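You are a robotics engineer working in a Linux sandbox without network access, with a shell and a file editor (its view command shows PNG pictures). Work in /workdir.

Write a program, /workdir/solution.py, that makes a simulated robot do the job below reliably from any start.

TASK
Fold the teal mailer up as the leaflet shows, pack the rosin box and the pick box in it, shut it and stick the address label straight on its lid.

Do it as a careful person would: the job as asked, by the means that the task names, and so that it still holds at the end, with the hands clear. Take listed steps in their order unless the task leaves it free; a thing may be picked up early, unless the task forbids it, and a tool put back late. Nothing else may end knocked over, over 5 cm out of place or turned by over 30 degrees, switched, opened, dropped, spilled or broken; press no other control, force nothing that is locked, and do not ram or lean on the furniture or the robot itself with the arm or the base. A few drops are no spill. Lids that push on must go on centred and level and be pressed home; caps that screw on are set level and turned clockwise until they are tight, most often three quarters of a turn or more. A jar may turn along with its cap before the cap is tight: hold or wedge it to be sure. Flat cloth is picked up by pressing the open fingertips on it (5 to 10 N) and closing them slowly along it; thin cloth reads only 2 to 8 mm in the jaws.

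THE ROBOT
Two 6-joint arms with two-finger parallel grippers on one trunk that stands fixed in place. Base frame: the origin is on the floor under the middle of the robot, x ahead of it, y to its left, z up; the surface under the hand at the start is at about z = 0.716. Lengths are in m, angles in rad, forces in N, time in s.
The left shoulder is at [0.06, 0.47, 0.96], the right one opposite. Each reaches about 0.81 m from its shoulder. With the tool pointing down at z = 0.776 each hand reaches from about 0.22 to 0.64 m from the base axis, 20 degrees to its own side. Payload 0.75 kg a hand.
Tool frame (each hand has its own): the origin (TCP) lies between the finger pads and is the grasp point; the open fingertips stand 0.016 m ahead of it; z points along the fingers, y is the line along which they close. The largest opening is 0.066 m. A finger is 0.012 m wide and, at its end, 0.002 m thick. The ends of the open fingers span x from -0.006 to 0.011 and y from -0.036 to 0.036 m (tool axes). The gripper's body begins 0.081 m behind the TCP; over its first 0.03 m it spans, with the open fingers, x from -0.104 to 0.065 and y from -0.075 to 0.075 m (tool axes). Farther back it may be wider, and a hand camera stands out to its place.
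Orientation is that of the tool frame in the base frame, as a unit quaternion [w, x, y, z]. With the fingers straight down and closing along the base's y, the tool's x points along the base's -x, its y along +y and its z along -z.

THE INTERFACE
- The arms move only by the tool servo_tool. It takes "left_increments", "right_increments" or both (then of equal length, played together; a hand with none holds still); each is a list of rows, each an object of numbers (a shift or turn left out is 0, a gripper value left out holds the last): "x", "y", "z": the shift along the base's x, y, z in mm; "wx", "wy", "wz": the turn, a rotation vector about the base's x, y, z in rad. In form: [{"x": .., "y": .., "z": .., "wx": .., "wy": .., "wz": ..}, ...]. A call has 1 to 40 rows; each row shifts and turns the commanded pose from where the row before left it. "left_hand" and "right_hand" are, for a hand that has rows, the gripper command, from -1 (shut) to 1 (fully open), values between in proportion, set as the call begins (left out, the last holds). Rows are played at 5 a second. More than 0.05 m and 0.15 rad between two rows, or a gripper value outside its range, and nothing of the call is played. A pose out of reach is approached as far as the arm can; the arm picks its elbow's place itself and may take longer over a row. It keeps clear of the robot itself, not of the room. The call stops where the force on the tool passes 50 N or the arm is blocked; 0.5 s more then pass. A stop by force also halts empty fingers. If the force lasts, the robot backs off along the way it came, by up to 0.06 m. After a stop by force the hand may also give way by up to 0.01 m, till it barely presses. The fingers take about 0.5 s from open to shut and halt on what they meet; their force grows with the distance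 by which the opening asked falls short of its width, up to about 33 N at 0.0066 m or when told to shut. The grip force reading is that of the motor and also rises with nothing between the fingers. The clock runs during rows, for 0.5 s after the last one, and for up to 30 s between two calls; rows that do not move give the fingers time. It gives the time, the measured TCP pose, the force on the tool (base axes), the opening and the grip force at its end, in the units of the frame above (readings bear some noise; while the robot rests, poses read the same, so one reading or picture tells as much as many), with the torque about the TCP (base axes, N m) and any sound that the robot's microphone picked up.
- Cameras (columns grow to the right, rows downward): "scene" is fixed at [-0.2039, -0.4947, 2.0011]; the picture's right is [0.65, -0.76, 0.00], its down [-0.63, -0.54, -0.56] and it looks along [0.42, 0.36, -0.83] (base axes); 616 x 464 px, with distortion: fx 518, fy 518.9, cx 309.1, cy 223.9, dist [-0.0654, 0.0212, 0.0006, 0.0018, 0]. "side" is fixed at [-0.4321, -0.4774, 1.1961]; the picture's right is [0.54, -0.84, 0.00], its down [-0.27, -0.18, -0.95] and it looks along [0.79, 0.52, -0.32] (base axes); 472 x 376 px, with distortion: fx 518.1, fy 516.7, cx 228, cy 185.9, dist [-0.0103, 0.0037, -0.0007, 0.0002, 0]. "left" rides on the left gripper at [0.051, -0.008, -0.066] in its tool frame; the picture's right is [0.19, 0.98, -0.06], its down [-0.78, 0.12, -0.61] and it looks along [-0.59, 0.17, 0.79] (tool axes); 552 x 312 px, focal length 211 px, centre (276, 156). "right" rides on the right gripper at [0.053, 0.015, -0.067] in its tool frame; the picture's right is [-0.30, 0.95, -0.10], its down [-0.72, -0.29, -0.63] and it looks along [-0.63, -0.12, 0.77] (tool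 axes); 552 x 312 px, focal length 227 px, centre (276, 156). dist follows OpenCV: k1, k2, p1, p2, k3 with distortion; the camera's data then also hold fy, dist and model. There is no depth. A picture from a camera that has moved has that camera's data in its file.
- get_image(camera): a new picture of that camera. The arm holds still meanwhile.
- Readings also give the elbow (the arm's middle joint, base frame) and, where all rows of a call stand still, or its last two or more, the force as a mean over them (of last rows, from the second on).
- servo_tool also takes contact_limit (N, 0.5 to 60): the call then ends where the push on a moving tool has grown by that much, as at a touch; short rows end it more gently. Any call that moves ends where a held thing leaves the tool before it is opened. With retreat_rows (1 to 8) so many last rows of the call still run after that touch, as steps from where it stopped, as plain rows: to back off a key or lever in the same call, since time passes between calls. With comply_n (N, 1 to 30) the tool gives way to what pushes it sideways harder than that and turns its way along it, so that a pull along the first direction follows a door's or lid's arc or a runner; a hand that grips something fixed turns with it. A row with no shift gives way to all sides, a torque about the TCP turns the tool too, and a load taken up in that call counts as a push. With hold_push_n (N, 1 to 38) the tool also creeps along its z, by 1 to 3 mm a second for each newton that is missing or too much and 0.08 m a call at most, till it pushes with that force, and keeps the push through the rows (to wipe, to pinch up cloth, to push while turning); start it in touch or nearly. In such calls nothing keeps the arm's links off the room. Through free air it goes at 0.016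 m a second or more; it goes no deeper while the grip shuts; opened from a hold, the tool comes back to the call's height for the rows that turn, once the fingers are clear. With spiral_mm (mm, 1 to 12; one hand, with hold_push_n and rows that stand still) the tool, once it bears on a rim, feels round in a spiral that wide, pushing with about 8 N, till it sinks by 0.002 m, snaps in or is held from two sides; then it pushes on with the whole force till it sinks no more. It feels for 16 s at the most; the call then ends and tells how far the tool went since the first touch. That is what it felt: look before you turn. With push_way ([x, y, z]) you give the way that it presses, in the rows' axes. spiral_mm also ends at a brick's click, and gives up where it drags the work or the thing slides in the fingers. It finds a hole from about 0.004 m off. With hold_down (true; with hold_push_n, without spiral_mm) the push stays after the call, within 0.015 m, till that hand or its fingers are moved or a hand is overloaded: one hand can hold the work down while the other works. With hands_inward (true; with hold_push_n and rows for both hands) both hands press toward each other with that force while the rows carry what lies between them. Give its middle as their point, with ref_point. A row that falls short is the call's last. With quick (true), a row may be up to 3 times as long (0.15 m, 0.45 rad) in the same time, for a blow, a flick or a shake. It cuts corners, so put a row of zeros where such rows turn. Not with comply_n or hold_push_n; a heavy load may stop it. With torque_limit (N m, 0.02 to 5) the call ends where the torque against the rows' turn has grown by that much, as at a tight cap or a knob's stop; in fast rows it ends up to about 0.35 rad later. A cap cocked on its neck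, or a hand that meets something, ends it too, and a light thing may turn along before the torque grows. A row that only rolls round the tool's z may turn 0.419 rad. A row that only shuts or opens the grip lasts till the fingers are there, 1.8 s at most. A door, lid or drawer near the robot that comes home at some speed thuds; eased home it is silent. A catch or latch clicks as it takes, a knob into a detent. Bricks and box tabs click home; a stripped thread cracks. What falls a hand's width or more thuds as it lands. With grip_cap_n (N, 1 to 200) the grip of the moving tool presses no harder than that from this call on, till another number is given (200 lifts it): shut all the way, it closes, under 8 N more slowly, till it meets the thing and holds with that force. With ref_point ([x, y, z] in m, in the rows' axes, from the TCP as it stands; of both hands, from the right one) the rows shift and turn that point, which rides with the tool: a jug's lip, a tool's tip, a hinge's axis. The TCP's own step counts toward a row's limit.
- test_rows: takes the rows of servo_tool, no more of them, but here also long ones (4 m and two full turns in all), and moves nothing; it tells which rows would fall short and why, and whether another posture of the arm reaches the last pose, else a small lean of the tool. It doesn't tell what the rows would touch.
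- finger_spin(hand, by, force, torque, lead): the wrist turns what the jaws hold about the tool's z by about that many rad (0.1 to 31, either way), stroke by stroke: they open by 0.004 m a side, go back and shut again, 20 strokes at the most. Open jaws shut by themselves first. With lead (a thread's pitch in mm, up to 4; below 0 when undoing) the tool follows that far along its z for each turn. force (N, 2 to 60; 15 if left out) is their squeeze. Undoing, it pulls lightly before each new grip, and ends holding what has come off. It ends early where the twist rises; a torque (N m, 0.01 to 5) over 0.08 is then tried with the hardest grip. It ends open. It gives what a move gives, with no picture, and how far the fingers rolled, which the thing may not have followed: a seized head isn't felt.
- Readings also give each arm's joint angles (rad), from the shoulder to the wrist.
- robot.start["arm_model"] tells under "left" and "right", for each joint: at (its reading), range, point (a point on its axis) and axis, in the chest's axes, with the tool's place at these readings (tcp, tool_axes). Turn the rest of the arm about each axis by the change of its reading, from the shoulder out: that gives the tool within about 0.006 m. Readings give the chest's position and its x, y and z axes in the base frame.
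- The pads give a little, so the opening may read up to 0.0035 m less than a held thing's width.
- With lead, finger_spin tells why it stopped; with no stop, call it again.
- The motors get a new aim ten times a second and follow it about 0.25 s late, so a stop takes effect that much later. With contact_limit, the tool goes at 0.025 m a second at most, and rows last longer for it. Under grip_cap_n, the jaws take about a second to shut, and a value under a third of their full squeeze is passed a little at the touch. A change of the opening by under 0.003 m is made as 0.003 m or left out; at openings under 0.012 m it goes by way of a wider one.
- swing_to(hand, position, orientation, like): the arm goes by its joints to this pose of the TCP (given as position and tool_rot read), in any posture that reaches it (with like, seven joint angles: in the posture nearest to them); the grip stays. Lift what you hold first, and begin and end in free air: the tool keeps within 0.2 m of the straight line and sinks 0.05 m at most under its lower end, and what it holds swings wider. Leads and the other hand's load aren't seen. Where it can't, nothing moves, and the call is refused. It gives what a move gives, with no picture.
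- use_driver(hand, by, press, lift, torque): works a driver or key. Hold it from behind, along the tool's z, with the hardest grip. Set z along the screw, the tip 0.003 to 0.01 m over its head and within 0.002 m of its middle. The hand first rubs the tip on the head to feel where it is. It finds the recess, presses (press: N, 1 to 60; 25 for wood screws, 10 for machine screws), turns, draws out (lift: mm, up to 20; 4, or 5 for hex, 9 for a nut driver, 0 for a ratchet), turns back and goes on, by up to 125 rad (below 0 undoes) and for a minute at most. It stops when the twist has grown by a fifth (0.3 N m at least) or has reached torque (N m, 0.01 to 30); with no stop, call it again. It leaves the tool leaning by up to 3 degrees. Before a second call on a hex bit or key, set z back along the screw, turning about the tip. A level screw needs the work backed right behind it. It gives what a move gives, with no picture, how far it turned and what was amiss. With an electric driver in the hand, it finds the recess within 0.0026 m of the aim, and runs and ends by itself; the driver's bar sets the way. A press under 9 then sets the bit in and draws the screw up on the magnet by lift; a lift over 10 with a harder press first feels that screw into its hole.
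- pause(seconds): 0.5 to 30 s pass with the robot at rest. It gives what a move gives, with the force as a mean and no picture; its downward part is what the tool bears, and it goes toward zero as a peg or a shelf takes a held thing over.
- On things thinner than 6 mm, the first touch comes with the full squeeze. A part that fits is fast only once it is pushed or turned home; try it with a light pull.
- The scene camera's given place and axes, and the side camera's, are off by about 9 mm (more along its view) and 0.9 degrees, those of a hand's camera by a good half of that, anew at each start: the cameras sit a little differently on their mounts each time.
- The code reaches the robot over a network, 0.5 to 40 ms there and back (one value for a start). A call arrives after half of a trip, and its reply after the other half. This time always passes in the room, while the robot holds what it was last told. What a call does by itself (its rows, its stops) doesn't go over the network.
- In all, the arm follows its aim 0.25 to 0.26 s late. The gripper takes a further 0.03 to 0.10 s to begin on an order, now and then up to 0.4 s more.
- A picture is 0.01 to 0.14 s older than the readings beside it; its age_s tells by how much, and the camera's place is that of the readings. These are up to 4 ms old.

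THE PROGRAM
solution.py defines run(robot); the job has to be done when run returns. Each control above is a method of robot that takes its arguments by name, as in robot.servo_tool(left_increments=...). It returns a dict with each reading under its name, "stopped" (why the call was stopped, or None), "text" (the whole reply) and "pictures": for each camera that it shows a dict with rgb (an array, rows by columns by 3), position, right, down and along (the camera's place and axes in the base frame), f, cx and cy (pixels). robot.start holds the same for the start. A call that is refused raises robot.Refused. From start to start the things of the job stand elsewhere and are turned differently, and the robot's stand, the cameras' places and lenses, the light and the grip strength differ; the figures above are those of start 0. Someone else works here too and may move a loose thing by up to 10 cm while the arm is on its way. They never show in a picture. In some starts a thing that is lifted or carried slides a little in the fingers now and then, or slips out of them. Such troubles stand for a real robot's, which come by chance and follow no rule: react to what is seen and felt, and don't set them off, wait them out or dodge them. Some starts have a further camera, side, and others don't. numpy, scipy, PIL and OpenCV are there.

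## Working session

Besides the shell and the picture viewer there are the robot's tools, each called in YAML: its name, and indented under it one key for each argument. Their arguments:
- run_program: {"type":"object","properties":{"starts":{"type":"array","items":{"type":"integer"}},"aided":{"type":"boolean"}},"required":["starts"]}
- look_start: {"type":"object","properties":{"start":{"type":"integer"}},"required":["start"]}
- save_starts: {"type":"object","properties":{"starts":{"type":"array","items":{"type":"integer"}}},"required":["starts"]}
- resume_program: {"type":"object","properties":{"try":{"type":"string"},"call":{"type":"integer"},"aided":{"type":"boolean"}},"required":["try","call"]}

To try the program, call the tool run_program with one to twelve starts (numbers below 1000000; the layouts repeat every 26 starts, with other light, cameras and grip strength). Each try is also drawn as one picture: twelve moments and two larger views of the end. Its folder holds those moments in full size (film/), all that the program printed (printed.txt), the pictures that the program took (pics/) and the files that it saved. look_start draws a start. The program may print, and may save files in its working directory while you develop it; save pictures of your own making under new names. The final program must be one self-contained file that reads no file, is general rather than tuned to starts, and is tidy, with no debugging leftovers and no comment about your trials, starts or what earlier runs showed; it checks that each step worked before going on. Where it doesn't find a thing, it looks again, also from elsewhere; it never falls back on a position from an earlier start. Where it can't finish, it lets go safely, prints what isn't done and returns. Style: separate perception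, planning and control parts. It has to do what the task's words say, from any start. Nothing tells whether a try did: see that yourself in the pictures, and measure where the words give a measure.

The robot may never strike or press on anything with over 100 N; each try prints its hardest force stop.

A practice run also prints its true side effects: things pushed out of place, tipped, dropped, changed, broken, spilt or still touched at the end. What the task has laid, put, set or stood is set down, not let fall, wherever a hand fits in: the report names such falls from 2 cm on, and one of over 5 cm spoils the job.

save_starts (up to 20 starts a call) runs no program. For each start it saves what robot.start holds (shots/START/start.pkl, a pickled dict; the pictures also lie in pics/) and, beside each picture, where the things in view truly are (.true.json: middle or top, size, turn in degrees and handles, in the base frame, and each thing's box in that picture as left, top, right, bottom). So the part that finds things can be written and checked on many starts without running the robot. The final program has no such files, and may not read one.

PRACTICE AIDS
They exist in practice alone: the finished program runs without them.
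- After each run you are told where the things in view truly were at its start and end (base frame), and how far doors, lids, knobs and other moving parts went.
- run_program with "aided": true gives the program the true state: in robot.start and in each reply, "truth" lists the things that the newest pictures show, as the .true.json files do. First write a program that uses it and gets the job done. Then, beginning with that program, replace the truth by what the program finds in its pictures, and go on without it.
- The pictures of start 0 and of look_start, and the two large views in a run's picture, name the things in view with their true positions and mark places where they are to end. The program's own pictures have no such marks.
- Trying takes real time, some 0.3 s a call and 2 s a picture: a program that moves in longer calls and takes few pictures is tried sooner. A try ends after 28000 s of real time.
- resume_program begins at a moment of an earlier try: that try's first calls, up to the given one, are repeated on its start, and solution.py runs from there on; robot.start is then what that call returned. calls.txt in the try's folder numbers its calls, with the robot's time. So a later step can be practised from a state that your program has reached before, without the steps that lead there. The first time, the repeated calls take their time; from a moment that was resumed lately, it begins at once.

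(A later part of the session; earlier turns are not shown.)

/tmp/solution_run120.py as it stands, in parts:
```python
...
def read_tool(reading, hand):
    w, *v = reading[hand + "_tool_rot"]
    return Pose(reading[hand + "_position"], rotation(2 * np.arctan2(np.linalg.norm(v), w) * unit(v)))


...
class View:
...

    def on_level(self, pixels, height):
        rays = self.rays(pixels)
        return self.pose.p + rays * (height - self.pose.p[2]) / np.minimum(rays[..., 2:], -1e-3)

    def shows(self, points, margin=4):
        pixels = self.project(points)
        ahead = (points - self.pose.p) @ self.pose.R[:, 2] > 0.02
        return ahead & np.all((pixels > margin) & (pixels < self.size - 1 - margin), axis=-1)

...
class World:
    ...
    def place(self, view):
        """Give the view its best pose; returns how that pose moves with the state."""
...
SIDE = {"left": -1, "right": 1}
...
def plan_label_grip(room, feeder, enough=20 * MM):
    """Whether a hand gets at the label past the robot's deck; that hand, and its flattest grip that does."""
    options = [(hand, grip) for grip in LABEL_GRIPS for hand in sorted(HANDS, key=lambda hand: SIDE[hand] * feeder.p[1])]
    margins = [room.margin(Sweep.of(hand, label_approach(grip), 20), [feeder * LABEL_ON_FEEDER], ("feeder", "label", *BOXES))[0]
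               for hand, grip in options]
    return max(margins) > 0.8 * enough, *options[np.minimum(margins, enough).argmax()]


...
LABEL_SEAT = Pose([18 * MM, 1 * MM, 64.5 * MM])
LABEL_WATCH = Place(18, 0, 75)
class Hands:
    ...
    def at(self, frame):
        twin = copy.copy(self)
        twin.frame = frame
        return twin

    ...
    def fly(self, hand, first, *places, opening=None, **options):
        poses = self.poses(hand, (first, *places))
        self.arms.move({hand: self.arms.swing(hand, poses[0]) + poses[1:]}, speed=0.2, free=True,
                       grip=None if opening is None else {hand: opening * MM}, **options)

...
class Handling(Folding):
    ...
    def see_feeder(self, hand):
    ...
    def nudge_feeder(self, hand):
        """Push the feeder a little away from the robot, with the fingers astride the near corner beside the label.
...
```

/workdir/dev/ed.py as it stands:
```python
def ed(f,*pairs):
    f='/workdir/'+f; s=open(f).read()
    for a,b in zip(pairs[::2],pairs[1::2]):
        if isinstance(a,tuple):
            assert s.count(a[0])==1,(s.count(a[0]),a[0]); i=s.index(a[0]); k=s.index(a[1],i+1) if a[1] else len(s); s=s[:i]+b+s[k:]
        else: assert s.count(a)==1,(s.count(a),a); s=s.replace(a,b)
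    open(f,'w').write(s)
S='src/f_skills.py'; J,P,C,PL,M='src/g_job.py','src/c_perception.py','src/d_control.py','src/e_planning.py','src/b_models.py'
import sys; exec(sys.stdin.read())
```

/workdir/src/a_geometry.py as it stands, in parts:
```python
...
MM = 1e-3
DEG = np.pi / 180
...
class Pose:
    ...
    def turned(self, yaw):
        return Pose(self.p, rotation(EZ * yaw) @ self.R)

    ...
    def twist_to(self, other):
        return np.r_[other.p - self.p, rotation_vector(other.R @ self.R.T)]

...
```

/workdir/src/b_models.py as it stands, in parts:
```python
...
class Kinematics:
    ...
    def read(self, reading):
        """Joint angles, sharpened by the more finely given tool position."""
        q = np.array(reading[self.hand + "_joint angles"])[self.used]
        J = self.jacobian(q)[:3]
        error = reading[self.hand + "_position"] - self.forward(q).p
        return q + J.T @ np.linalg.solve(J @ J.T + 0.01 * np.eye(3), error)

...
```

View /workdir/v/a.png

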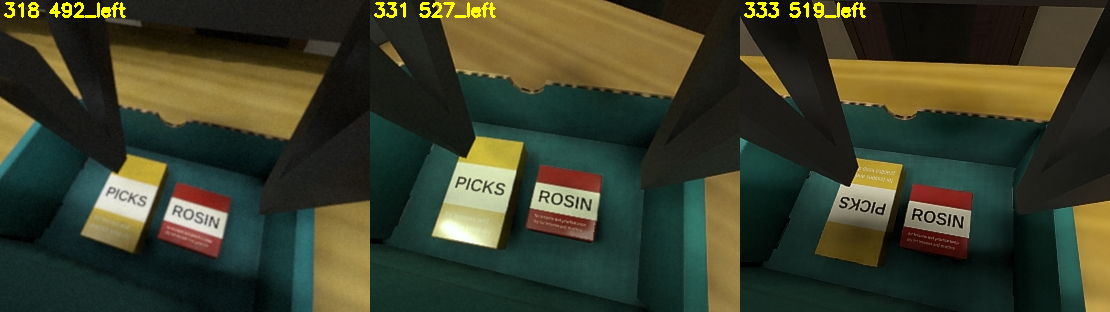

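```bash
cd /workdir && python3 dev/ed.py <<'E'
ed(S,'''        for _ in range(3):
            if plan_label_grip(self.room, self.see_feeder(hand))[0]:
                break
            self.nudge_feeder(hand)
''','''        """Look closely at the label. If no hand can get at it, nudge the feeder, but keep it near its place."""
        home = feeder = self.see_feeder(hand)
        for _ in range(3):
            if plan_label_grip(self.room, feeder)[0] or np.linalg.norm(feeder.p - home.p) > 36 * MM:
                break
            self.nudge_feeder(hand)
            feeder = self.see_feeder(hand)
''',
'''        self.at(frame).fly(helper, LABEL_WATCH, opening=66)
        for _ in range(4):''','''        self.at(frame).fly(helper, LABEL_WATCH, opening=66)
        aim = LABEL_SEAT.turned(-SIDE[hand] * DEG)   # the label turns a little as it flattens out
        for _ in range(4):''',
'''seen.twist_to(self.world.mailer * LABEL_SEAT) * [1, 1, 0, 0, 0, 1]''','''seen.twist_to(self.world.mailer * aim) * [1, 1, 0, 0, 0, 1]''')
E
cat src/a_geometry.py src/d_control.py
```

```text
"""Fold a roll-end mailer, pack two small boxes in it, shut it and label it.

Parts: geometry and models, perception, control, planning, and the job itself.
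Lengths are in metres and angles in radians unless a name says otherwise.
"""
import copy
import re
from collections import namedtuple
from contextlib import suppress
from functools import cached_property

import cv2
import numpy as np
from scipy.ndimage import gaussian_filter1d, map_coordinates, shift
from scipy.spatial import cKDTree

MM = 1e-3
DEG = np.pi / 180
HANDS = ("left", "right")
EX, EY, EZ = np.eye(3)


# ======================================================================================
# Geometry
# ======================================================================================

def unit(v):
    v = np.asarray(v, float)
    return v / (np.linalg.norm(v, axis=-1, keepdims=True) + 1e-12)


def cross(a, b):
    a, b = np.asarray(a, float), np.asarray(b, float)
    return a[..., [1, 2, 0]] * b[..., [2, 0, 1]] - a[..., [2, 0, 1]] * b[..., [1, 2, 0]]


def angle_between(a, b):
    return np.arccos(np.clip(np.sum(unit(a) * unit(b), axis=-1), -1, 1))


def rotation(vector):
    return cv2.Rodrigues(np.asarray(vector, float))[0]


def rotation_vector(matrix):
    skew = 0.5 * np.array([matrix[2, 1] - matrix[1, 2], matrix[0, 2] - matrix[2, 0],
                           matrix[1, 0] - matrix[0, 1]])
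    if np.trace(matrix) > 3 - 1e-6:
        return skew
    return cv2.Rodrigues(np.ascontiguousarray(matrix))[0].ravel()


def wrap(angle, period=2 * np.pi):
    return (angle + period / 2) % period - period / 2


class Pose:
    """A rigid transform: position p and rotation matrix R."""

    def __init__(self, p=(0, 0, 0), R=None):
        self.p = np.array(p, float)
        self.R = np.eye(3) if R is None else R

    def __mul__(self, other):
        return Pose(self.p + self.R @ other.p, self.R @ other.R)

    def __call__(self, points):
        return np.asarray(points) @ self.R.T + self.p

    def inverse(self):
        return Pose(-self.R.T @ self.p, self.R.T)

    def shifted(self, shift):
        return Pose(self.p + shift, self.R)

    def nudged(self, twist):
        return Pose(self.p + twist[:3], rotation(twist[3:]) @ self.R)

    def turned(self, yaw):
        return Pose(self.p, rotation(EZ * yaw) @ self.R)

    def toward(self, other, share):
        return self.nudged(self.twist_to(other) * share)

    def twist_to(self, other):
        return np.r_[other.p - self.p, rotation_vector(other.R @ self.R.T)]

    @property
    def yaw(self):
        return np.arctan2(self.R[1, 0], self.R[0, 0])

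    @staticmethod
    def about(point, axis, angle):
        R = rotation(np.asarray(axis, float) * angle)
        return Pose(point - R @ point, R)


# ======================================================================================
# Control
# ======================================================================================

class Trouble(Exception):
    """A step cannot be done or did not work."""


def row(twist):
    return dict(zip(("x", "y", "z", "wx", "wy", "wz"), np.r_[twist[:3] / MM, twist[3:]].tolist()))


class Servo:
    """Learns how far one soft arm rests from its command, so that commands can lead by that much.

    Its unknowns: the error of the command as booked here (6), and each joint's friction (6) and sag (6).
    """

    STIFFNESS = np.array([100, 265, 227, 78, 37, 10.0])

    def __init__(self, arm, q):
        self.arm = arm
        self.state = np.r_[np.zeros(6), 3, 19, 10, 5, 5, 6, 0, 3.7, 1.5, 16, 3, 0] * 1e-3
        self.cov = np.diag(np.square(np.r_[np.zeros(6), 2, 6, 4, 2, 2, 2, 0.1, 0.7, 1.5, 8, 8, 20] * 1e-3))
        self.way = np.zeros(6)
        self.rebook(q)

    def rebook(self, q):
        """Guess the robot's own command anew, after it has set it by itself."""
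        self.command = self.arm.forward(q + self.lead(q, 0))
        self.state[:6] = 0
        self.cov[:6] = 0
        self.cov[:, :6] = 0
        self.cov[:6, :6] = np.diag([0.012] * 3 + [0.04] * 3) ** 2

    @staticmethod
    def loaded(weight):
        """The friction of the two big joints grows with the weight that they bear."""
        return np.r_[1, 0.4 + 0.6 * abs(weight[1]) / 7, 0.6 + 0.4 * abs(weight[2]) / 3, 1, 1, 1]

    def lead(self, q, way):
        weight = self.arm.gravity(q)
        return self.state[6:12] * self.loaded(weight) * way - self.state[12:] * weight

    def bearable(self, q, push):
        """The share of a push that, with the joints' friction on top, stays under the robot's force stop."""
        friction = np.linalg.pinv(self.arm.jacobian(q).T, 1e-2) @ (self.STIFFNESS * (self.lead(q, self.way) - self.lead(q, 0)))
        return next((share for share in (1, 0.9, 0.8, 0.7) if np.linalg.norm((share * push + friction)[:3]) < 43), 0.6)

    def learn(self, q, settled):
        """Update from where the arm came to rest in free air; settled marks joints that kept one way."""
        aim = self.arm.inverse(self.command, q)
        if aim is None:
            return
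        weight = self.arm.gravity(q)
        to_joints = np.linalg.pinv(self.arm.jacobian(aim), 1e-3)
        slopes = np.c_[-to_joints[:, :3], -to_joints[:, 3:] @ self.command.R,
                       np.diag(self.way * self.loaded(weight)), -np.diag(weight)]
        noise = np.where(settled, [0.002, 0.003, 0.004, 0.005, 0.005, 0.005], self.state[6:12] + 0.005)
        surprise = aim - q - slopes @ self.state
        self.cov += np.diag(np.square(np.r_[[0.1] * 3, [0.2] * 3, [0.15] * 6, 0, 0.03, 0.08, 0.5, 0.5, 1] * 1e-3))
        expected = slopes @ self.cov @ slopes.T
        noise = noise ** 2 * np.maximum(1, surprise ** 2 / (np.diag(expected) + noise ** 2) / 3)
        gain = self.cov @ slopes.T @ np.linalg.inv(expected + np.diag(noise))
        self.state += gain @ surprise
        self.cov -= gain @ slopes @ self.cov
        self.command = self.command.nudged(np.r_[self.state[:3], self.command.R @ self.state[3:6]])
        self.state[:6] = 0


class Arms:
    """Moves the fingertips along paths given in the world's frame."""

    def __init__(self, robot, world):
        self.robot, self.world = robot, world
        self.reading = robot.start
        self.servos = {hand: Servo(world.arms[hand], world.joints[hand]) for hand in HANDS}
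        self.push = {hand: np.zeros(6) for hand in HANDS}
        self.heard = ""

    def look(self, camera):
        view = View(camera, self.robot.get_image(camera=camera)["pictures"][camera])
        self.world.place(view)
        return view

    def _call(self, **arguments):
        self.reading = self.robot.servo_tool(**arguments)
        self.world.follow(self.reading)
        self.heard += self.reading["text"]
        return not self.reading["stopped"] and "out of reach" not in self.reading["text"]

    def force(self, hand):
        return np.linalg.norm(self.reading[hand + "_contact_force"])

    def _take_over(self, moving, overloaded):
        """After a stop both commands are the measured poses: book that, and restore an idle hand's."""
        wanted = {hand: servo.command for hand, servo in self.servos.items()}
        for hand in HANDS if self.reading["stopped"] else moving:
            self.servos[hand].rebook(self.world.joints[hand])
        for hand, servo in self.servos.items():
            if hand not in moving and self.reading["stopped"]:
                owed = servo.command.twist_to(wanted[hand]) * (0.7 if hand == overloaded else 1)
                servo.command = servo.command.nudged(owed)
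                if not self._call(**{hand + "_increments": [row(owed / 4)] * 4}):
                    self._take_over(HANDS, None)

    def joint_path(self, hand, tips, seed=None):
        """True joint angles for each fingertip pose, or None if one is out of reach."""
        arm, to_base, from_tip = self.world.arms[hand], self.world.base(hand).inverse(), TIP.inverse()
        path = [self.world.true_joints(hand) if seed is None else seed]
        for tip in tips:
            path.append(arm.inverse(to_base * tip * from_tip, path[-1]))
            if path[-1] is None:
                return None
        return np.array(path) if arm.slack(np.array(path[1:])) > -0.02 else None

    def swing(self, hand, goal):
        """Poses along the straight line to the goal, turned as the joints would turn them."""
        arm, base, start = self.world.arms[hand], self.world.base(hand), self.world.tip(hand)
        first = self.world.true_joints(hand)
        last = arm.posture(base.inverse() * goal * TIP.inverse(), first)
        if last is None:
            raise Trouble(f"the {hand} hand cannot reach where it has to go")
        return [Pose(start.p + share * (goal.p - start.p), base.R @ arm.forward(first + share * (last - first)).R)
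                for share in (0.25, 0.5, 0.75, 1)]

    def _rows(self, hand, tips, pushes):
        """Rows that lead the soft joints so that the fingertips follow the poses and give the pushes."""
        world, servo, arm = self.world, self.servos[hand], self.world.arms[hand]
        path = self.joint_path(hand, tips)
        if path is None:
            raise Trouble(f"the {hand} hand cannot reach where it has to go")
        rows, travel = [], world.travel[hand]
        for before, true, push in zip(path, path[1:], pushes):
            to_joints = (arm.jacobian(true, (arm.forward(true) * TIP).p) / servo.STIFFNESS).T
            load, more_load = to_joints @ push, to_joints @ (push - self.push[hand])
            servo.way = np.clip(servo.way + (true - before + more_load) / 0.0015, -1, 1)
            travel = np.clip(travel + (true - before) / 0.0015, -1, 1)
            q = true - world.joint_error(hand, true, travel)
            aim = q + servo.lead(q, servo.way) + load * servo.bearable(q, push)
            command = arm.forward(np.clip(aim, *(arm.limits + [0.01, -0.01]).T))
            step = servo.command.twist_to(command)
            step /= max(1, np.linalg.norm(step[:3]) / 0.049, np.linalg.norm(step[3:]) / 0.148)
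            servo.command, self.push[hand] = servo.command.nudged(step), push
            rows.append(row(step))
        last = np.diff(path[-6:], axis=0)
        return rows, np.all(last * servo.way > -1e-4, axis=0) & (np.abs(last.sum(axis=0)) > 0.006)

    def move(self, paths, speed=0.12, push=None, grip=None, free=False, carrying=False, **options):
        """Take each hand through its list of fingertip poses, the lists in step with each other.

        push: the force and torque that a hand is to exert (one for the path, or one for each pose);
        grip: its opening; free: nothing is touched, so the servo may learn from the move;
        carrying: it matters if something slips from the fingers.
        """
        paths = {hand: [path] if isinstance(path, Pose) else list(path) for hand, path in paths.items()}
        count = max(map(len, paths.values()))
        corners, forces = {}, {}
        for hand, path in paths.items():
            corners[hand] = [self.world.tip(hand)] + path + path[-1:] * (count - len(path))
            wanted = np.broadcast_to((push or {}).get(hand, np.zeros(6)), (count, 6))
            forces[hand] = np.vstack([self.push[hand], wanted])
        tips, pushes = {hand: [] for hand in paths}, {hand: [] for hand in paths}
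        for i in range(count):
            twists = {hand: corners[hand][i].twist_to(corners[hand][i + 1]) for hand in paths}
            steps = int(max(max(np.linalg.norm(t[:3]) / (0.2 * speed), np.linalg.norm(t[3:]) / 0.11)
                            for t in twists.values())) + 1
            shares = list(np.arange(1, steps + 1) / steps)
            if i == count - 1:
                shares[-1:] = [1 - 0.4 / steps, 1 - 0.1 / steps, 1]
            for hand in paths:
                tips[hand] += [corners[hand][i].nudged(twists[hand] * s) for s in shares]
                pushes[hand] += [forces[hand][i] * (1 - s) + forces[hand][i + 1] * s for s in shares]
        options.update({hand + "_hand": float(np.clip(2 * width / FULL_OPENING - 1, -1, 1))
                        for hand, width in (grip or {}).items()})
        done, total = 0, len(next(iter(tips.values())))
        if any(self.joint_path(hand, tips[hand]) is None for hand in paths):
            raise Trouble("a hand cannot reach where it has to go")
        while done < total:
            plans = {hand: self._rows(hand, tips[hand][done:done + 40], pushes[hand][done:done + 40]) for hand in paths}
            if self._call(**{hand + "_increments": rows for hand, (rows, _) in plans.items()}, **options):
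                done += 40
                continue
            stop = re.search(r"stopped in row (\d+) \((\w+) hand\)", self.reading["text"])
            harmless = stop and (stop[2] not in paths or "held thing left" in self.reading["text"] and not carrying)
            self._take_over(paths, stop and stop[2])
            if not harmless:
                raise Trouble("a move was cut short")
            done, free = done + int(stop[1]), False
        if free:
            for hand, (_, settled) in plans.items():
                self.servos[hand].learn(self.world.joints[hand], settled)

    def reach(self, paths, within=1.5 * MM, **options):
        """A move through free air, corrected until the fingertips are where they should be."""
        self.move(paths, free=True, **options)
        goals = {hand: path[-1] for hand, path in paths.items()}
        for _ in range(3):
            off = {hand: [goal] for hand, goal in goals.items()
                   if np.linalg.norm(goal.p - self.world.tip(hand).p) > within}
            if off:
                self.move(off, speed=0.06, free=True)

    def grip(self, hand, width, **options):
        self._call(**{hand + "_increments": [{"x": 0.0}] * 3,
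                      hand + "_hand": float(np.clip(2 * width / FULL_OPENING - 1, -1, 1))}, **options)
        return self.world.opening[hand]
```

```bash
cd /workdir && grep -nE '#|"""' src/b_models.py | cut -c1-170; sed -n 92,405p src/c_perception.py | grep -nE '#|"""' | cut -c1-170; cat src/*.py > solution.py; python3 - <<'E'
import ast,re,collections
s=open('/workdir/solution.py').read(); t=ast.parse(s)
names=[n.name for n in ast.walk(t) if isinstance(n,(ast.FunctionDef,ast.ClassDef))]
names+=[x.id for n in t.body if isinstance(n,ast.Assign) for tt in n.targets for x in ast.walk(tt) if isinstance(x,ast.Name)]
names+=[(a.asname or a.name) for n in t.body if isinstance(n,(ast.Import,ast.ImportFrom)) for a in n.names]
print('unused:',[n for n in set(names) if len(re.findall(r'\b'+n+r'\b',s))<2 and not n.startswith('__')])
print('longest line',max(map(len,s.split('\n'))),'lines',s.count('\n'),'open(' in s,'truth' in s)
E
```

```text
1:# ======================================================================================
2:# Models: the arm, the fingers and the mailer's die cut
3:# ======================================================================================
5:TIP = Pose([2.8 * MM, 0, 16 * MM])      # middle of the fingertips in the tool frame
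15:    """One arm's nominal kinematics, from the model that the robot gives."""
30:        """The tool's pose, and a point on and the direction of each joint's axis."""
47:        """Joint angles near the seed that give the pose, or None."""
61:        """Joint angles for a pose that may be far from the seed, with the wrist bent its usual way."""
70:        """How far the joints are from the nearest limit."""
74:        """For many tool poses at once: how far the joints stay from their limits and from straight."""
89:        """Joint angles, sharpened by the more finely given tool position."""
96:        """Rough torque of the arm's own weight on each joint."""
110:    """Points, tangents and outward directions of the fingers' edges, in the tool frame."""
125:    """Points on the outside of a hand, in the fingertips' frame."""
136:# The mailer's frame: origin in the middle of its floor, in the card's middle plane;
137:# x to its right, y toward the lid, z up. The die cut is given in millimetres.
183:# The other things: footprint and height in metres. The boxes' sizes vary by about a tenth.
185:BOX_BAND = 0.38  # the share of a box's length that the white band across its middle takes up
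191:DECK = (0.352, 1.3, 0.830)  # the block that bears the arms, around the base frame's origin
199:    """Where each panel's flat coordinates go for these crease angles."""
2:    """Along each normal, the offset at which the signal drops from an inside to an outside pixel."""
18:    """Samples of the panels' edges: panel index, point, tangent and outward direction."""
37:    """For rays from origin through the targets: how far (target = 1) each meets card, else infinity."""
54:    """A Kalman filter over the arms' and cameras' errors and the mailer's pose and creases.
57:    """
91:    # ---- what the state says -----------------------------------------------------------
111:        """True less read joint angles; travel is -1..1 by the way that each joint last went."""
128:        """Give the view its best pose; returns how that pose moves with the state."""
151:    # ---- what changes it ---------------------------------------------------------------
154:        """Take in the readings after a move."""
186:        """Iterated robust update. measure(reach_of) gives residuals in pixels, their slopes by the
187:        state and the number of edge points looked for. Returns how many fit, and that number."""
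216:        """Fit a hand camera's seat to the outline of that hand's open fingers."""
233:        """The votes for and against teal inside the mailer's silhouette; all the teal in a picture counts about 1."""
239:        """Move the mailer and its unsure creases to where its silhouette covers the teal best."""
259:        """Fit everything to the mailer's outline against what lies behind it."""
298:        """Fit the mailer as it is believed to be or, if that does clearly better, with one of the guesses at its creases.
301:        """
unused: ['run', 'on_level', 'read_tool']
longest line 156 lines 2339 False False
```

```bash
cd /workdir && grep -n "read_tool" src/*.py dev/*.py | cut -c1-140; grep -n -A6 "def read_tool" src/b_models.py; sed -n 84,96p src/b_models.py; grep -l on_level dev/*.py
```

```text
src/b_models.py:9:def read_tool(reading, hand):
9:def read_tool(reading, hand):
10-    w, *v = reading[hand + "_tool_rot"]
11-    return Pose(reading[hand + "_position"], rotation(2 * np.arctan2(np.linalg.norm(v), w) * unit(v)))
12-
13-
14-class Kinematics:
15-    """One arm's nominal kinematics, from the model that the robot gives."""
        return np.min([bend - 0.25, 2 * (most[1] - self.rest[1] + angle_between(elbow - shoulder, EZ) - slope),
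                       most[3] - angle_between(hinge, cross(EZ, outward)), most[4] - flexion, flexion - 0.12,
                       most[5] - angle_between(hinge, turns[..., 1])], axis=0)

    def read(self, reading):
        """Joint angles, sharpened by the more finely given tool position."""
        q = np.array(reading[self.hand + "_joint angles"])[self.used]
        J = self.jacobian(q)[:3]
        error = reading[self.hand + "_position"] - self.forward(q).p
        return q + J.T @ np.linalg.solve(J @ J.T + 0.01 * np.eye(3), error)

    def gravity(self, q):
        """Rough torque of the arm's own weight on each joint."""
```

```bash
cd /workdir && python3 dev/ed.py <<'E'
ed(M,('def read_tool(reading, hand):','class Kinematics:'),'')
ed(P,('    def on_level(self, pixels, height):','    def shows(self, points'),'')
ed('/workdir/src/a_geometry.py','''Parts: geometry and models, perception, control, planning, and the job itself.
Lengths are in metres and angles in radians unless a name says otherwise.''','''Parts: geometry and models, perception, control, planning, the hands' skills, and the job itself.
Lengths are in metres and angles in radians; the skills give places and openings in millimetres and degrees.''')
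E
cat src/*.py > solution.py && python3 -m py_compile solution.py && timeout 500 python3 dev/hh.py | tail -3; diff /tmp/solution_run120.py solution.py | head -60
```

```text
press the label down left
   29 mm left at 14,-5,116 part -117,-25,-150 other at 225,-72,150 press_label 2046
see that the label is straight left
106,110d105
< def read_tool(reading, hand):
<     w, *v = reading[hand + "_tool_rot"]
<     return Pose(reading[hand + "_position"], rotation(2 * np.arctan2(np.linalg.norm(v), w) * unit(v)))
< 
< 
332,335d326
<     def on_level(self, pixels, height):
<         rays = self.rays(pixels)
<         return self.pose.p + rays * (height - self.pose.p[2]) / np.minimum(rays[..., 2:], -1e-3)
< 
1978a1970,1971
>         """Look closely at the label. If no hand can get at it, nudge the feeder, but keep it near its place."""
>         home = feeder = self.see_feeder(hand)
1980c1973
<             if plan_label_grip(self.room, self.see_feeder(hand))[0]:
---
>             if plan_label_grip(self.room, feeder)[0] or np.linalg.norm(feeder.p - home.p) > 36 * MM:
1982a1976
>             feeder = self.see_feeder(hand)
2014a2009
>         aim = LABEL_SEAT.turned(-SIDE[hand] * DEG)   # the label turns a little as it flattens out
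2018c2013
<             error = seen.twist_to(self.world.mailer * LABEL_SEAT) * [1, 1, 0, 0, 0, 1]
---
>             error = seen.twist_to(self.world.mailer * aim) * [1, 1, 0, 0, 0, 1]Traceback (most recent call last):
  File "/workdir/dev/ed.py", line 9, in <module>
    import sys; exec(sys.stdin.read())
                ~~~~^^^^^^^^^^^^^^^^^^
  File "<string>", line 3, in <module>
  File "/workdir/dev/ed.py", line 2, in ed
    f='/workdir/'+f; s=open(f).read()
                       ~~~~^^^
FileNotFoundError: [Errno 2] No such file or directory: '/workdir//workdir/src/a_geometry.py'
```

run_program:
  starts: [338,339,342,343,346,347,349,353,354,356,361,362]
  aided: false

```text
start 338: the program ran to its end; ended at 1317 s after 668 calls; force stops 0; side effects: none; picture: runs/121_start338/film.png
truly, at the start (base frame, m): teal mailer middle [0.327, -0.073, 0.718], turned -140.0 degrees; rosin box middle [0.395, 0.195, 0.727], turned -141.0 degrees; teal mailer inside top [0.33, -0.076, 0.719], turned -140.0 degrees; pick box middle [0.488, 0.203, 0.726], turned -116.0 degrees; address label middle [0.288, -0.418, 0.791], turned -102.0 degrees; teal mailer lid middle [0.435, -0.204, 0.718], turned to -0.0 degrees (shut 90.0, open 0.0); teal mailer tuck flap middle [0.486, -0.265, 0.718], turned to -0.0 degrees (shut 90.0, open 0.0); teal mailer right lid wing middle [0.354, -0.271, 0.718], turned to 0.0 degrees (shut 90.0, open 0.0); teal mailer back wall middle [0.382, -0.139, 0.718], turned to -0.0 degrees (shut 90.0, open 0.0); teal mailer left lid wing middle [0.516, -0.137, 0.718], turned to 0.0 degrees (shut 90.0, open 0.0); teal mailer left front ear middle [0.361, 0.064, 0.718], turned to -0.0 degrees (shut 90.0, open 0.0); teal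 mailer left back ear middle [0.468, -0.065, 0.718], turned to 0.0 degrees (shut 90.0, open 0.0); label feeder middle [0.328, -0.427, 0.754], turned -102.0 degrees; teal mailer front wall middle [0.273, -0.007, 0.718], turned to 0.0 degrees (shut 90.0, open 0.0); teal mailer left outer wall middle [0.424, 0.007, 0.718], turned to -0.0 degrees (shut 90.0, open 0.0); teal mailer left wall top middle [0.45, 0.029, 0.718], turned to 0.0 degrees (shut 90.0, open 0.0)
truly, at the end (base frame, m): address label middle [0.397, -0.012, 0.78], turned -90.0 degrees; teal mailer left wall top middle [0.398, 0.095, 0.781], turned to 93.1 degrees (shut 90.0, open 0.0); teal mailer right wall top middle [0.397, -0.086, 0.781], turned to 93.6 degrees (shut 90.0, open 0.0); teal mailer right outer wall middle [0.397, -0.089, 0.75], turned to 89.6 degrees (shut 90.0, open 0.0); teal mailer left outer wall middle [0.398, 0.098, 0.75], turned to 89.6 degrees (shut 90.0, open 0.0); teal mailer right inner wall middle [0.397, -0.082, 0.749], turned to 85.7 degrees (shut 90.0, open 0.0); teal mailer left inner wall middle [0.398, 0.091, 0.749], turned to 86.3 degrees (shut 90.0, open 0.0); teal mailer left lid wing middle [0.4, 0.086, 0.755], turned to 92.1 degrees (shut 90.0, open 0.0); teal mailer right lid wing middle [0.399, -0.076, 0.755], turned to 92.6 degrees (shut 90.0, open 0.0); label feeder middle [0.342, -0.432, 0.754], turned -95.0 degrees; teal mailer lid middle [0.398, 0.005, 0.778], turned to 91.5 degrees (shut 90.0, open 0.0); teal mailer front wall middle [0.343, 0.005, 0.749], turned to 89.4 degrees (shut 90.0, open 0.0)
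truly, parts that move: teal mailer lid turns from 90 (shut) to 0 (open) degrees: -0 at the start, -4.3 to 91.5 on the way, 91.5 at the end; teal mailer tuck flap turns from 90 (shut) to 0 (open) degrees: -0 at the start, -0 to 122.2 on the way, 88.1 at the end; teal mailer right lid wing turns from 90 (shut) to 0 (open) degrees: 0 at the start, -15.8 to 166.3 on the way, 92.6 at the end; teal mailer back wall turns from 90 (shut) to 0 (open) degrees: -0 at the start, -0 to 144.5 on the way, 91 at the end; teal mailer left lid wing turns from 90 (shut) to 0 (open) degrees: 0 at the start, -2.4 to 165.3 on the way, 92.1 at the end; teal mailer left front ear turns from 90 (shut) to 0 (open) degrees: -0 at the start, -57.8 to 165.6 on the way, 90 at the end; teal mailer left back ear turns from 90 (shut) to 0 (open) degrees: 0 at the start, -35.3 to 167.8 on the way, 89.6 at the end; teal mailer front wall turns from 90 (shut) to 0 (open) degrees: 0 at the start, 0 to 156.3 on the way, 89.4 at the end
A try to raise the back wall went wrong: the back crease is at -0 degrees.
Done: the mailer is folded, packed, shut and labelled.

start 339: the program ran to its end; ended at 1295 s after 639 calls; force stops 0; side effects: none; picture: runs/121_start339/film.png
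truly, at the start (base frame, m): teal mailer middle [0.352, -0.049, 0.725], turned -79.0 degrees; rosin box middle [0.333, 0.241, 0.735], turned -75.0 degrees; teal mailer inside top [0.356, -0.048, 0.726], turned -79.0 degrees; pick box middle [0.44, 0.221, 0.733], turned -79.0 degrees; address label middle [0.325, -0.386, 0.798], turned -107.0 degrees; teal mailer right outer wall middle [0.376, -0.172, 0.725], turned to -0.0 degrees (shut 90.0, open 0.0); teal mailer right back ear middle [0.456, -0.145, 0.725], turned to 0.0 degrees (shut 90.0, open 0.0); teal mailer right wall top middle [0.383, -0.206, 0.725], turned to 0.0 degrees (shut 90.0, open 0.0); teal mailer right inner wall middle [0.389, -0.24, 0.725], turned to 0.0 degrees (shut 90.0, open 0.0); teal mailer back wall middle [0.436, -0.033, 0.725], turned to -0.0 degrees (shut 90.0, open 0.0); teal mailer right lid wing middle [0.539, -0.12, 0.725], turned to 0.0 degrees (shut 90.0, open 0.0); teal mailer front wall middle [0.268, -0.066, 0.725], turned to 0.0 degrees (shut 90.0, open 0.0); teal mailer lid middle [0.518, -0.016, 0.725], turned to -0.0 degrees (shut 90.0, open 0.0); teal mailer left inner wall middle [0.314, 0.141, 0.725], turned to 0.0 degrees (shut 90.0, open 0.0); teal mailer left wall top middle [0.321, 0.108, 0.725], turned to 0.0 degrees (shut 90.0, open 0.0); teal mailer left outer wall middle [0.328, 0.074, 0.725], turned to -0.0 degrees (shut 90.0, open 0.0)
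truly, at the end (base frame, m): address label middle [0.395, -0.005, 0.787], turned -87.0 degrees; teal mailer left wall top middle [0.394, 0.1, 0.788], turned to 93.3 degrees (shut 90.0, open 0.0); teal mailer right wall top middle [0.399, -0.08, 0.788], turned to 93.3 degrees (shut 90.0, open 0.0); teal mailer left outer wall middle [0.394, 0.103, 0.757], turned to 89.6 degrees (shut 90.0, open 0.0); teal mailer right outer wall middle [0.399, -0.084, 0.757], turned to 89.6 degrees (shut 90.0, open 0.0); teal mailer left inner wall middle [0.394, 0.096, 0.757], turned to 86.0 degrees (shut 90.0, open 0.0); teal mailer left lid wing middle [0.395, 0.091, 0.762], turned to 92.6 degrees (shut 90.0, open 0.0); teal mailer right inner wall middle [0.399, -0.077, 0.757], turned to 86.0 degrees (shut 90.0, open 0.0); teal mailer right lid wing middle [0.4, -0.071, 0.762], turned to 93.1 degrees (shut 90.0, open 0.0); label feeder middle [0.373, -0.4, 0.761], turned -103.0 degrees; teal mailer lid middle [0.397, 0.01, 0.786], turned to 91.5 degrees (shut 90.0, open 0.0); teal mailer front wall middle [0.342, 0.008, 0.756], turned to 89.4 degrees (shut 90.0, open 0.0); teal mailer tuck flap middle [0.345, 0.008, 0.755], turned to 88.1 degrees (shut 90.0, open 0.0); mailer leaflet middle [0.696, 0.435, 0.856], turned -100.0 degrees
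truly, parts that move: teal mailer right outer wall turns from 90 (shut) to 0 (open) degrees: -0 at the start, -0.2 to 90.5 on the way, 89.6 at the end; teal mailer right back ear turns from 90 (shut) to 0 (open) degrees: 0 at the start, -31.3 to 165.4 on the way, 89.5 at the end; teal mailer right wall top turns from 90 (shut) to 0 (open) degrees: 0 at the start, -0.1 to 95 on the way, 93.3 at the end; teal mailer right inner wall turns from 90 (shut) to 0 (open) degrees: 0 at the start, -0.1 to 119.2 on the way, 86 at the end; teal mailer back wall turns from 90 (shut) to 0 (open) degrees: -0 at the start, -0 to 148.9 on the way, 91 at the end; teal mailer right lid wing turns from 90 (shut) to 0 (open) degrees: 0 at the start, -11.3 to 167.4 on the way, 93.1 at the end; teal mailer front wall turns from 90 (shut) to 0 (open) degrees: 0 at the start, 0 to 146.7 on the way, 89.4 at the end; teal mailer lid turns from 90 (shut) to 0 (open) degrees: -0 at the start, -3.5 to 91.5 on the way, 91.5 at the end
Done: the mailer is folded, packed, shut and labelled.

start 342: the program ran to its end; ended at 1432 s after 696 calls; force stops 0; side effects: none; picture: runs/121_start342/film.png
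truly, at the start (base frame, m): teal mailer middle [0.334, -0.063, 0.722], turned -101.0 degrees; rosin box middle [0.232, 0.219, 0.732], turned -75.0 degrees; teal mailer inside top [0.338, -0.063, 0.724], turned -101.0 degrees; pick box middle [0.33, 0.224, 0.731], turned 91.0 degrees; address label middle [0.354, -0.413, 0.796], turned -59.0 degrees; teal mailer left wall top middle [0.365, 0.094, 0.722], turned to 0.0 degrees (shut 90.0, open 0.0); teal mailer left outer wall middle [0.358, 0.06, 0.722], turned to -0.0 degrees (shut 90.0, open 0.0); teal mailer left inner wall middle [0.371, 0.128, 0.722], turned to 0.0 degrees (shut 90.0, open 0.0); teal mailer left front ear middle [0.273, 0.065, 0.722], turned to -0.0 degrees (shut 90.0, open 0.0); teal mailer left back ear middle [0.438, 0.033, 0.722], turned to 0.0 degrees (shut 90.0, open 0.0); teal mailer front wall middle [0.251, -0.047, 0.722], turned to 0.0 degrees (shut 90.0, open 0.0); teal mailer right outer wall middle [0.311, -0.185, 0.722], turned to -0.0 degrees (shut 90.0, open 0.0); teal mailer right wall top middle [0.304, -0.22, 0.722], turned to 0.0 degrees (shut 90.0, open 0.0); teal mailer back wall middle [0.419, -0.079, 0.722], turned to -0.0 degrees (shut 90.0, open 0.0); teal mailer right back ear middle [0.396, -0.19, 0.722], turned to 0.0 degrees (shut 90.0, open 0.0); teal mailer left lid wing middle [0.521, 0.009, 0.722], turned to 0.0 degrees (shut 90.0, open 0.0)
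truly, at the end (base frame, m): address label middle [0.388, -0.019, 0.785], turned -90.0 degrees; teal mailer left wall top middle [0.388, 0.091, 0.785], turned to 93.4 degrees (shut 90.0, open 0.0); teal mailer right wall top middle [0.389, -0.089, 0.785], turned to 93.7 degrees (shut 90.0, open 0.0); teal mailer left outer wall middle [0.388, 0.094, 0.754], turned to 89.6 degrees (shut 90.0, open 0.0); teal mailer right outer wall middle [0.389, -0.093, 0.754], turned to 89.6 degrees (shut 90.0, open 0.0); teal mailer left inner wall middle [0.388, 0.087, 0.754], turned to 86.0 degrees (shut 90.0, open 0.0); teal mailer left lid wing middle [0.389, 0.082, 0.76], turned to 92.2 degrees (shut 90.0, open 0.0); teal mailer right inner wall middle [0.389, -0.085, 0.754], turned to 85.7 degrees (shut 90.0, open 0.0); teal mailer right lid wing middle [0.39, -0.08, 0.76], turned to 92.4 degrees (shut 90.0, open 0.0); label feeder middle [0.389, -0.392, 0.758], turned -59.0 degrees; teal mailer lid middle [0.389, 0.001, 0.783], turned to 91.5 degrees (shut 90.0, open 0.0); teal mailer front wall middle [0.334, 0.001, 0.754], turned to 89.4 degrees (shut 90.0, open 0.0); teal mailer back wall middle [0.442, 0.001, 0.754], turned to 91.0 degrees (shut 90.0, open 0.0); mailer leaflet middle [0.537, 0.494, 0.854], turned -76.0 degrees
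truly, parts that move: teal mailer left wall top turns from 90 (shut) to 0 (open) degrees: 0 at the start, -0.3 to 95.1 on the way, 93.4 at the end; teal mailer left outer wall turns from 90 (shut) to 0 (open) degrees: -0 at the start, -0.1 to 91.6 on the way, 89.6 at the end; teal mailer left inner wall turns from 90 (shut) to 0 (open) degrees: 0 at the start, -0.1 to 119.1 on the way, 86 at the end; teal mailer left front ear turns from 90 (shut) to 0 (open) degrees: -0 at the start, -23.9 to 167.3 on the way, 89.5 at the end; teal mailer left back ear turns from 90 (shut) to 0 (open) degrees: 0 at the start, -31.5 to 167 on the way, 89.5 at the end; teal mailer front wall turns from 90 (shut) to 0 (open) degrees: 0 at the start, 0 to 146.7 on the way, 89.4 at the end; teal mailer right outer wall turns from 90 (shut) to 0 (open) degrees: -0 at the start, -0.1 to 90.5 on the way, 89.6 at the end; teal mailer right wall top turns from 90 (shut) to 0 (open) degrees: 0 at the start, -0.2 to 98.4 on the way, 93.7 at the end
A try to raise the back wall went wrong: the back crease is at -2 degrees.
Done: the mailer is folded, packed, shut and labelled.

start 343: the program ran to its end; ended at 1258 s after 615 calls; force stops 0; side effects: none; picture: runs/121_start343/film.png
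truly, at the start (base frame, m): teal mailer middle [0.323, -0.123, 0.714], turned -99.0 degrees; rosin box middle [0.356, 0.168, 0.724], turned -96.0 degrees; teal mailer inside top [0.327, -0.124, 0.716], turned -99.0 degrees; pick box middle [0.46, 0.108, 0.723], turned -180.0 degrees; address label middle [0.248, -0.436, 0.788], turned -95.0 degrees; teal mailer left inner wall middle [0.354, 0.069, 0.714], turned to 0.0 degrees (shut 90.0, open 0.0); teal mailer left wall top middle [0.349, 0.035, 0.714], turned to 0.0 degrees (shut 90.0, open 0.0); teal mailer left outer wall middle [0.343, 0.0, 0.714], turned to -0.0 degrees (shut 90.0, open 0.0); label feeder middle [0.288, -0.44, 0.75], turned -95.0 degrees; teal mailer left front ear middle [0.258, 0.002, 0.714], turned to -0.0 degrees (shut 90.0, open 0.0); teal mailer left back ear middle [0.424, -0.024, 0.714], turned to 0.0 degrees (shut 90.0, open 0.0); teal mailer right lid wing middle [0.474, -0.254, 0.714], turned to 0.0 degrees (shut 90.0, open 0.0); teal mailer right back ear middle [0.389, -0.249, 0.714], turned to 0.0 degrees (shut 90.0, open 0.0); teal mailer right inner wall middle [0.293, -0.315, 0.714], turned to 0.0 degrees (shut 90.0, open 0.0); teal mailer left lid wing middle [0.507, -0.046, 0.714], turned to 0.0 degrees (shut 90.0, open 0.0); teal mailer right wall top middle [0.298, -0.281, 0.714], turned to 0.0 degrees (shut 90.0, open 0.0)
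truly, at the end (base frame, m): address label middle [0.38, -0.016, 0.777], turned -89.0 degrees; teal mailer left wall top middle [0.379, 0.092, 0.777], turned to 93.1 degrees (shut 90.0, open 0.0); teal mailer right wall top middle [0.381, -0.089, 0.777], turned to 93.2 degrees (shut 90.0, open 0.0); teal mailer left outer wall middle [0.379, 0.095, 0.746], turned to 89.6 degrees (shut 90.0, open 0.0); teal mailer right outer wall middle [0.381, -0.092, 0.746], turned to 89.6 degrees (shut 90.0, open 0.0); teal mailer left inner wall middle [0.379, 0.088, 0.746], turned to 86.2 degrees (shut 90.0, open 0.0); teal mailer left lid wing middle [0.38, 0.083, 0.752], turned to 92.0 degrees (shut 90.0, open 0.0); teal mailer right inner wall middle [0.381, -0.085, 0.746], turned to 86.1 degrees (shut 90.0, open 0.0); teal mailer right lid wing middle [0.382, -0.08, 0.752], turned to 91.7 degrees (shut 90.0, open 0.0); label feeder middle [0.324, -0.442, 0.75], turned -81.0 degrees; teal mailer lid middle [0.38, 0.002, 0.775], turned to 91.5 degrees (shut 90.0, open 0.0); teal mailer front wall middle [0.326, 0.001, 0.745], turned to 89.4 degrees (shut 90.0, open 0.0); mailer leaflet middle [0.659, 0.377, 0.845], turned -89.0 degrees
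truly, parts that move: teal mailer left inner wall turns from 90 (shut) to 0 (open) degrees: 0 at the start, -0.2 to 119 on the way, 86.2 at the end; teal mailer left wall top turns from 90 (shut) to 0 (open) degrees: 0 at the start, -0.1 to 95.1 on the way, 93.1 at the end; teal mailer left outer wall turns from 90 (shut) to 0 (open) degrees: -0 at the start, -0.1 to 91.4 on the way, 89.6 at the end; teal mailer left front ear turns from 90 (shut) to 0 (open) degrees: -0 at the start, -21.2 to 165.9 on the way, 89.5 at the end; teal mailer left back ear turns from 90 (shut) to 0 (open) degrees: 0 at the start, -33.5 to 166.2 on the way, 89.5 at the end; teal mailer right lid wing turns from 90 (shut) to 0 (open) degrees: 0 at the start, 0 to 164.3 on the way, 91.7 at the end; teal mailer right back ear turns from 90 (shut) to 0 (open) degrees: 0 at the start, -31.1 to 164.7 on the way, 89.5 at the end; teal mailer right inner wall turns from 90 (shut) to 0 (open) degrees: 0 at the start, -0.1 to 117.5 on the way, 86.1 at the end
Done: the mailer is folded, packed, shut and labelled.

start 346: the program ran to its end; ended at 1374 s after 689 calls; force stops 0; side effects: none; picture: runs/121_start346/film.png
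truly, at the start (base frame, m): teal mailer middle [0.265, -0.049, 0.721], turned -104.0 degrees; rosin box middle [0.261, 0.267, 0.731], turned -84.0 degrees; teal mailer inside top [0.269, -0.05, 0.722], turned -104.0 degrees; pick box middle [0.373, 0.245, 0.729], turned -114.0 degrees; address label middle [0.306, -0.379, 0.795], turned -82.0 degrees; teal mailer back wall middle [0.348, -0.07, 0.721], turned to -0.0 degrees (shut 90.0, open 0.0); teal mailer right back ear middle [0.318, -0.18, 0.721], turned to 0.0 degrees (shut 90.0, open 0.0); teal mailer lid middle [0.429, -0.091, 0.721], turned to -0.0 degrees (shut 90.0, open 0.0); teal mailer right lid wing middle [0.403, -0.193, 0.721], turned to 0.0 degrees (shut 90.0, open 0.0); teal mailer left inner wall middle [0.314, 0.139, 0.721], turned to 0.0 degrees (shut 90.0, open 0.0); teal mailer right outer wall middle [0.234, -0.17, 0.721], turned to -0.0 degrees (shut 90.0, open 0.0); teal mailer left wall top middle [0.305, 0.106, 0.721], turned to 0.0 degrees (shut 90.0, open 0.0); teal mailer right wall top middle [0.225, -0.204, 0.721], turned to 0.0 degrees (shut 90.0, open 0.0); teal mailer left outer wall middle [0.296, 0.072, 0.721], turned to -0.0 degrees (shut 90.0, open 0.0); teal mailer right inner wall middle [0.217, -0.237, 0.721], turned to 0.0 degrees (shut 90.0, open 0.0); teal mailer left back ear middle [0.375, 0.04, 0.721], turned to 0.0 degrees (shut 90.0, open 0.0)
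truly, at the end (base frame, m): address label middle [0.397, -0.003, 0.783], turned -89.0 degrees; teal mailer left wall top middle [0.398, 0.104, 0.784], turned to 93.2 degrees (shut 90.0, open 0.0); teal mailer right wall top middle [0.398, -0.077, 0.784], turned to 93.5 degrees (shut 90.0, open 0.0); teal mailer left outer wall middle [0.398, 0.107, 0.753], turned to 89.6 degrees (shut 90.0, open 0.0); teal mailer right outer wall middle [0.398, -0.08, 0.753], turned to 89.6 degrees (shut 90.0, open 0.0); label feeder middle [0.346, -0.373, 0.757], turned -82.0 degrees; teal mailer left inner wall middle [0.398, 0.1, 0.753], turned to 86.2 degrees (shut 90.0, open 0.0); teal mailer left lid wing middle [0.399, 0.094, 0.759], turned to 92.6 degrees (shut 90.0, open 0.0); teal mailer right inner wall middle [0.398, -0.073, 0.753], turned to 85.8 degrees (shut 90.0, open 0.0); teal mailer right lid wing middle [0.4, -0.067, 0.759], turned to 93.5 degrees (shut 90.0, open 0.0); teal mailer lid middle [0.399, 0.013, 0.782], turned to 91.5 degrees (shut 90.0, open 0.0); teal mailer front wall middle [0.344, 0.013, 0.752], turned to 89.4 degrees (shut 90.0, open 0.0); teal mailer back wall middle [0.451, 0.014, 0.753], turned to 91.0 degrees (shut 90.0, open 0.0); mailer leaflet middle [0.575, 0.477, 0.852], turned -82.0 degrees
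truly, parts that move: teal mailer back wall turns from 90 (shut) to 0 (open) degrees: -0 at the start, -0 to 149.3 on the way, 91 at the end; teal mailer right back ear turns from 90 (shut) to 0 (open) degrees: 0 at the start, -31.4 to 165.5 on the way, 89.5 at the end; teal mailer lid turns from 90 (shut) to 0 (open) degrees: -0 at the start, -2.8 to 91.5 on the way, 91.5 at the end; teal mailer right lid wing turns from 90 (shut) to 0 (open) degrees: 0 at the start, -15.8 to 166.3 on the way, 93.5 at the end; teal mailer left inner wall turns from 90 (shut) to 0 (open) degrees: 0 at the start, -0.2 to 115.2 on the way, 86.2 at the end; teal mailer right outer wall turns from 90 (shut) to 0 (open) degrees: -0 at the start, -0.1 to 90.5 on the way, 89.6 at the end; teal mailer left wall top turns from 90 (shut) to 0 (open) degrees: 0 at the start, -0.1 to 97.7 on the way, 93.2 at the end; teal mailer right wall top turns from 90 (shut) to 0 (open) degrees: 0 at the start, -0.3 to 95 on the way, 93.5 at the end
A try to raise the back wall went wrong: the back crease is at -0 degrees.
Done: the mailer is folded, packed, shut and labelled.

start 347: the program ran to its end; ended at 1284 s after 623 calls; force stops 0; side effects: none; picture: runs/121_start347/film.png
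truly, at the start (base frame, m): teal mailer middle [0.273, -0.071, 0.731], turned -81.0 degrees; rosin box middle [0.26, 0.251, 0.741], turned -62.0 degrees; teal mailer inside top [0.277, -0.071, 0.733], turned -81.0 degrees; pick box middle [0.383, 0.3, 0.739], turned 56.0 degrees; address label middle [0.334, -0.361, 0.805], turned -89.0 degrees; teal mailer right back ear middle [0.374, -0.17, 0.731], turned to 0.0 degrees (shut 90.0, open 0.0); teal mailer right outer wall middle [0.292, -0.195, 0.731], turned to -0.0 degrees (shut 90.0, open 0.0); teal mailer left back ear middle [0.338, 0.054, 0.731], turned to 0.0 degrees (shut 90.0, open 0.0); teal mailer right lid wing middle [0.457, -0.149, 0.731], turned to 0.0 degrees (shut 90.0, open 0.0); teal mailer right wall top middle [0.298, -0.229, 0.731], turned to 0.0 degrees (shut 90.0, open 0.0); teal mailer left inner wall middle [0.242, 0.12, 0.731], turned to 0.0 degrees (shut 90.0, open 0.0); teal mailer left lid wing middle [0.424, 0.059, 0.731], turned to 0.0 degrees (shut 90.0, open 0.0); teal mailer right inner wall middle [0.303, -0.263, 0.731], turned to 0.0 degrees (shut 90.0, open 0.0); teal mailer left wall top middle [0.248, 0.086, 0.731], turned to 0.0 degrees (shut 90.0, open 0.0); teal mailer back wall middle [0.357, -0.058, 0.731], turned to -0.0 degrees (shut 90.0, open 0.0); label feeder middle [0.374, -0.36, 0.767], turned -89.0 degrees
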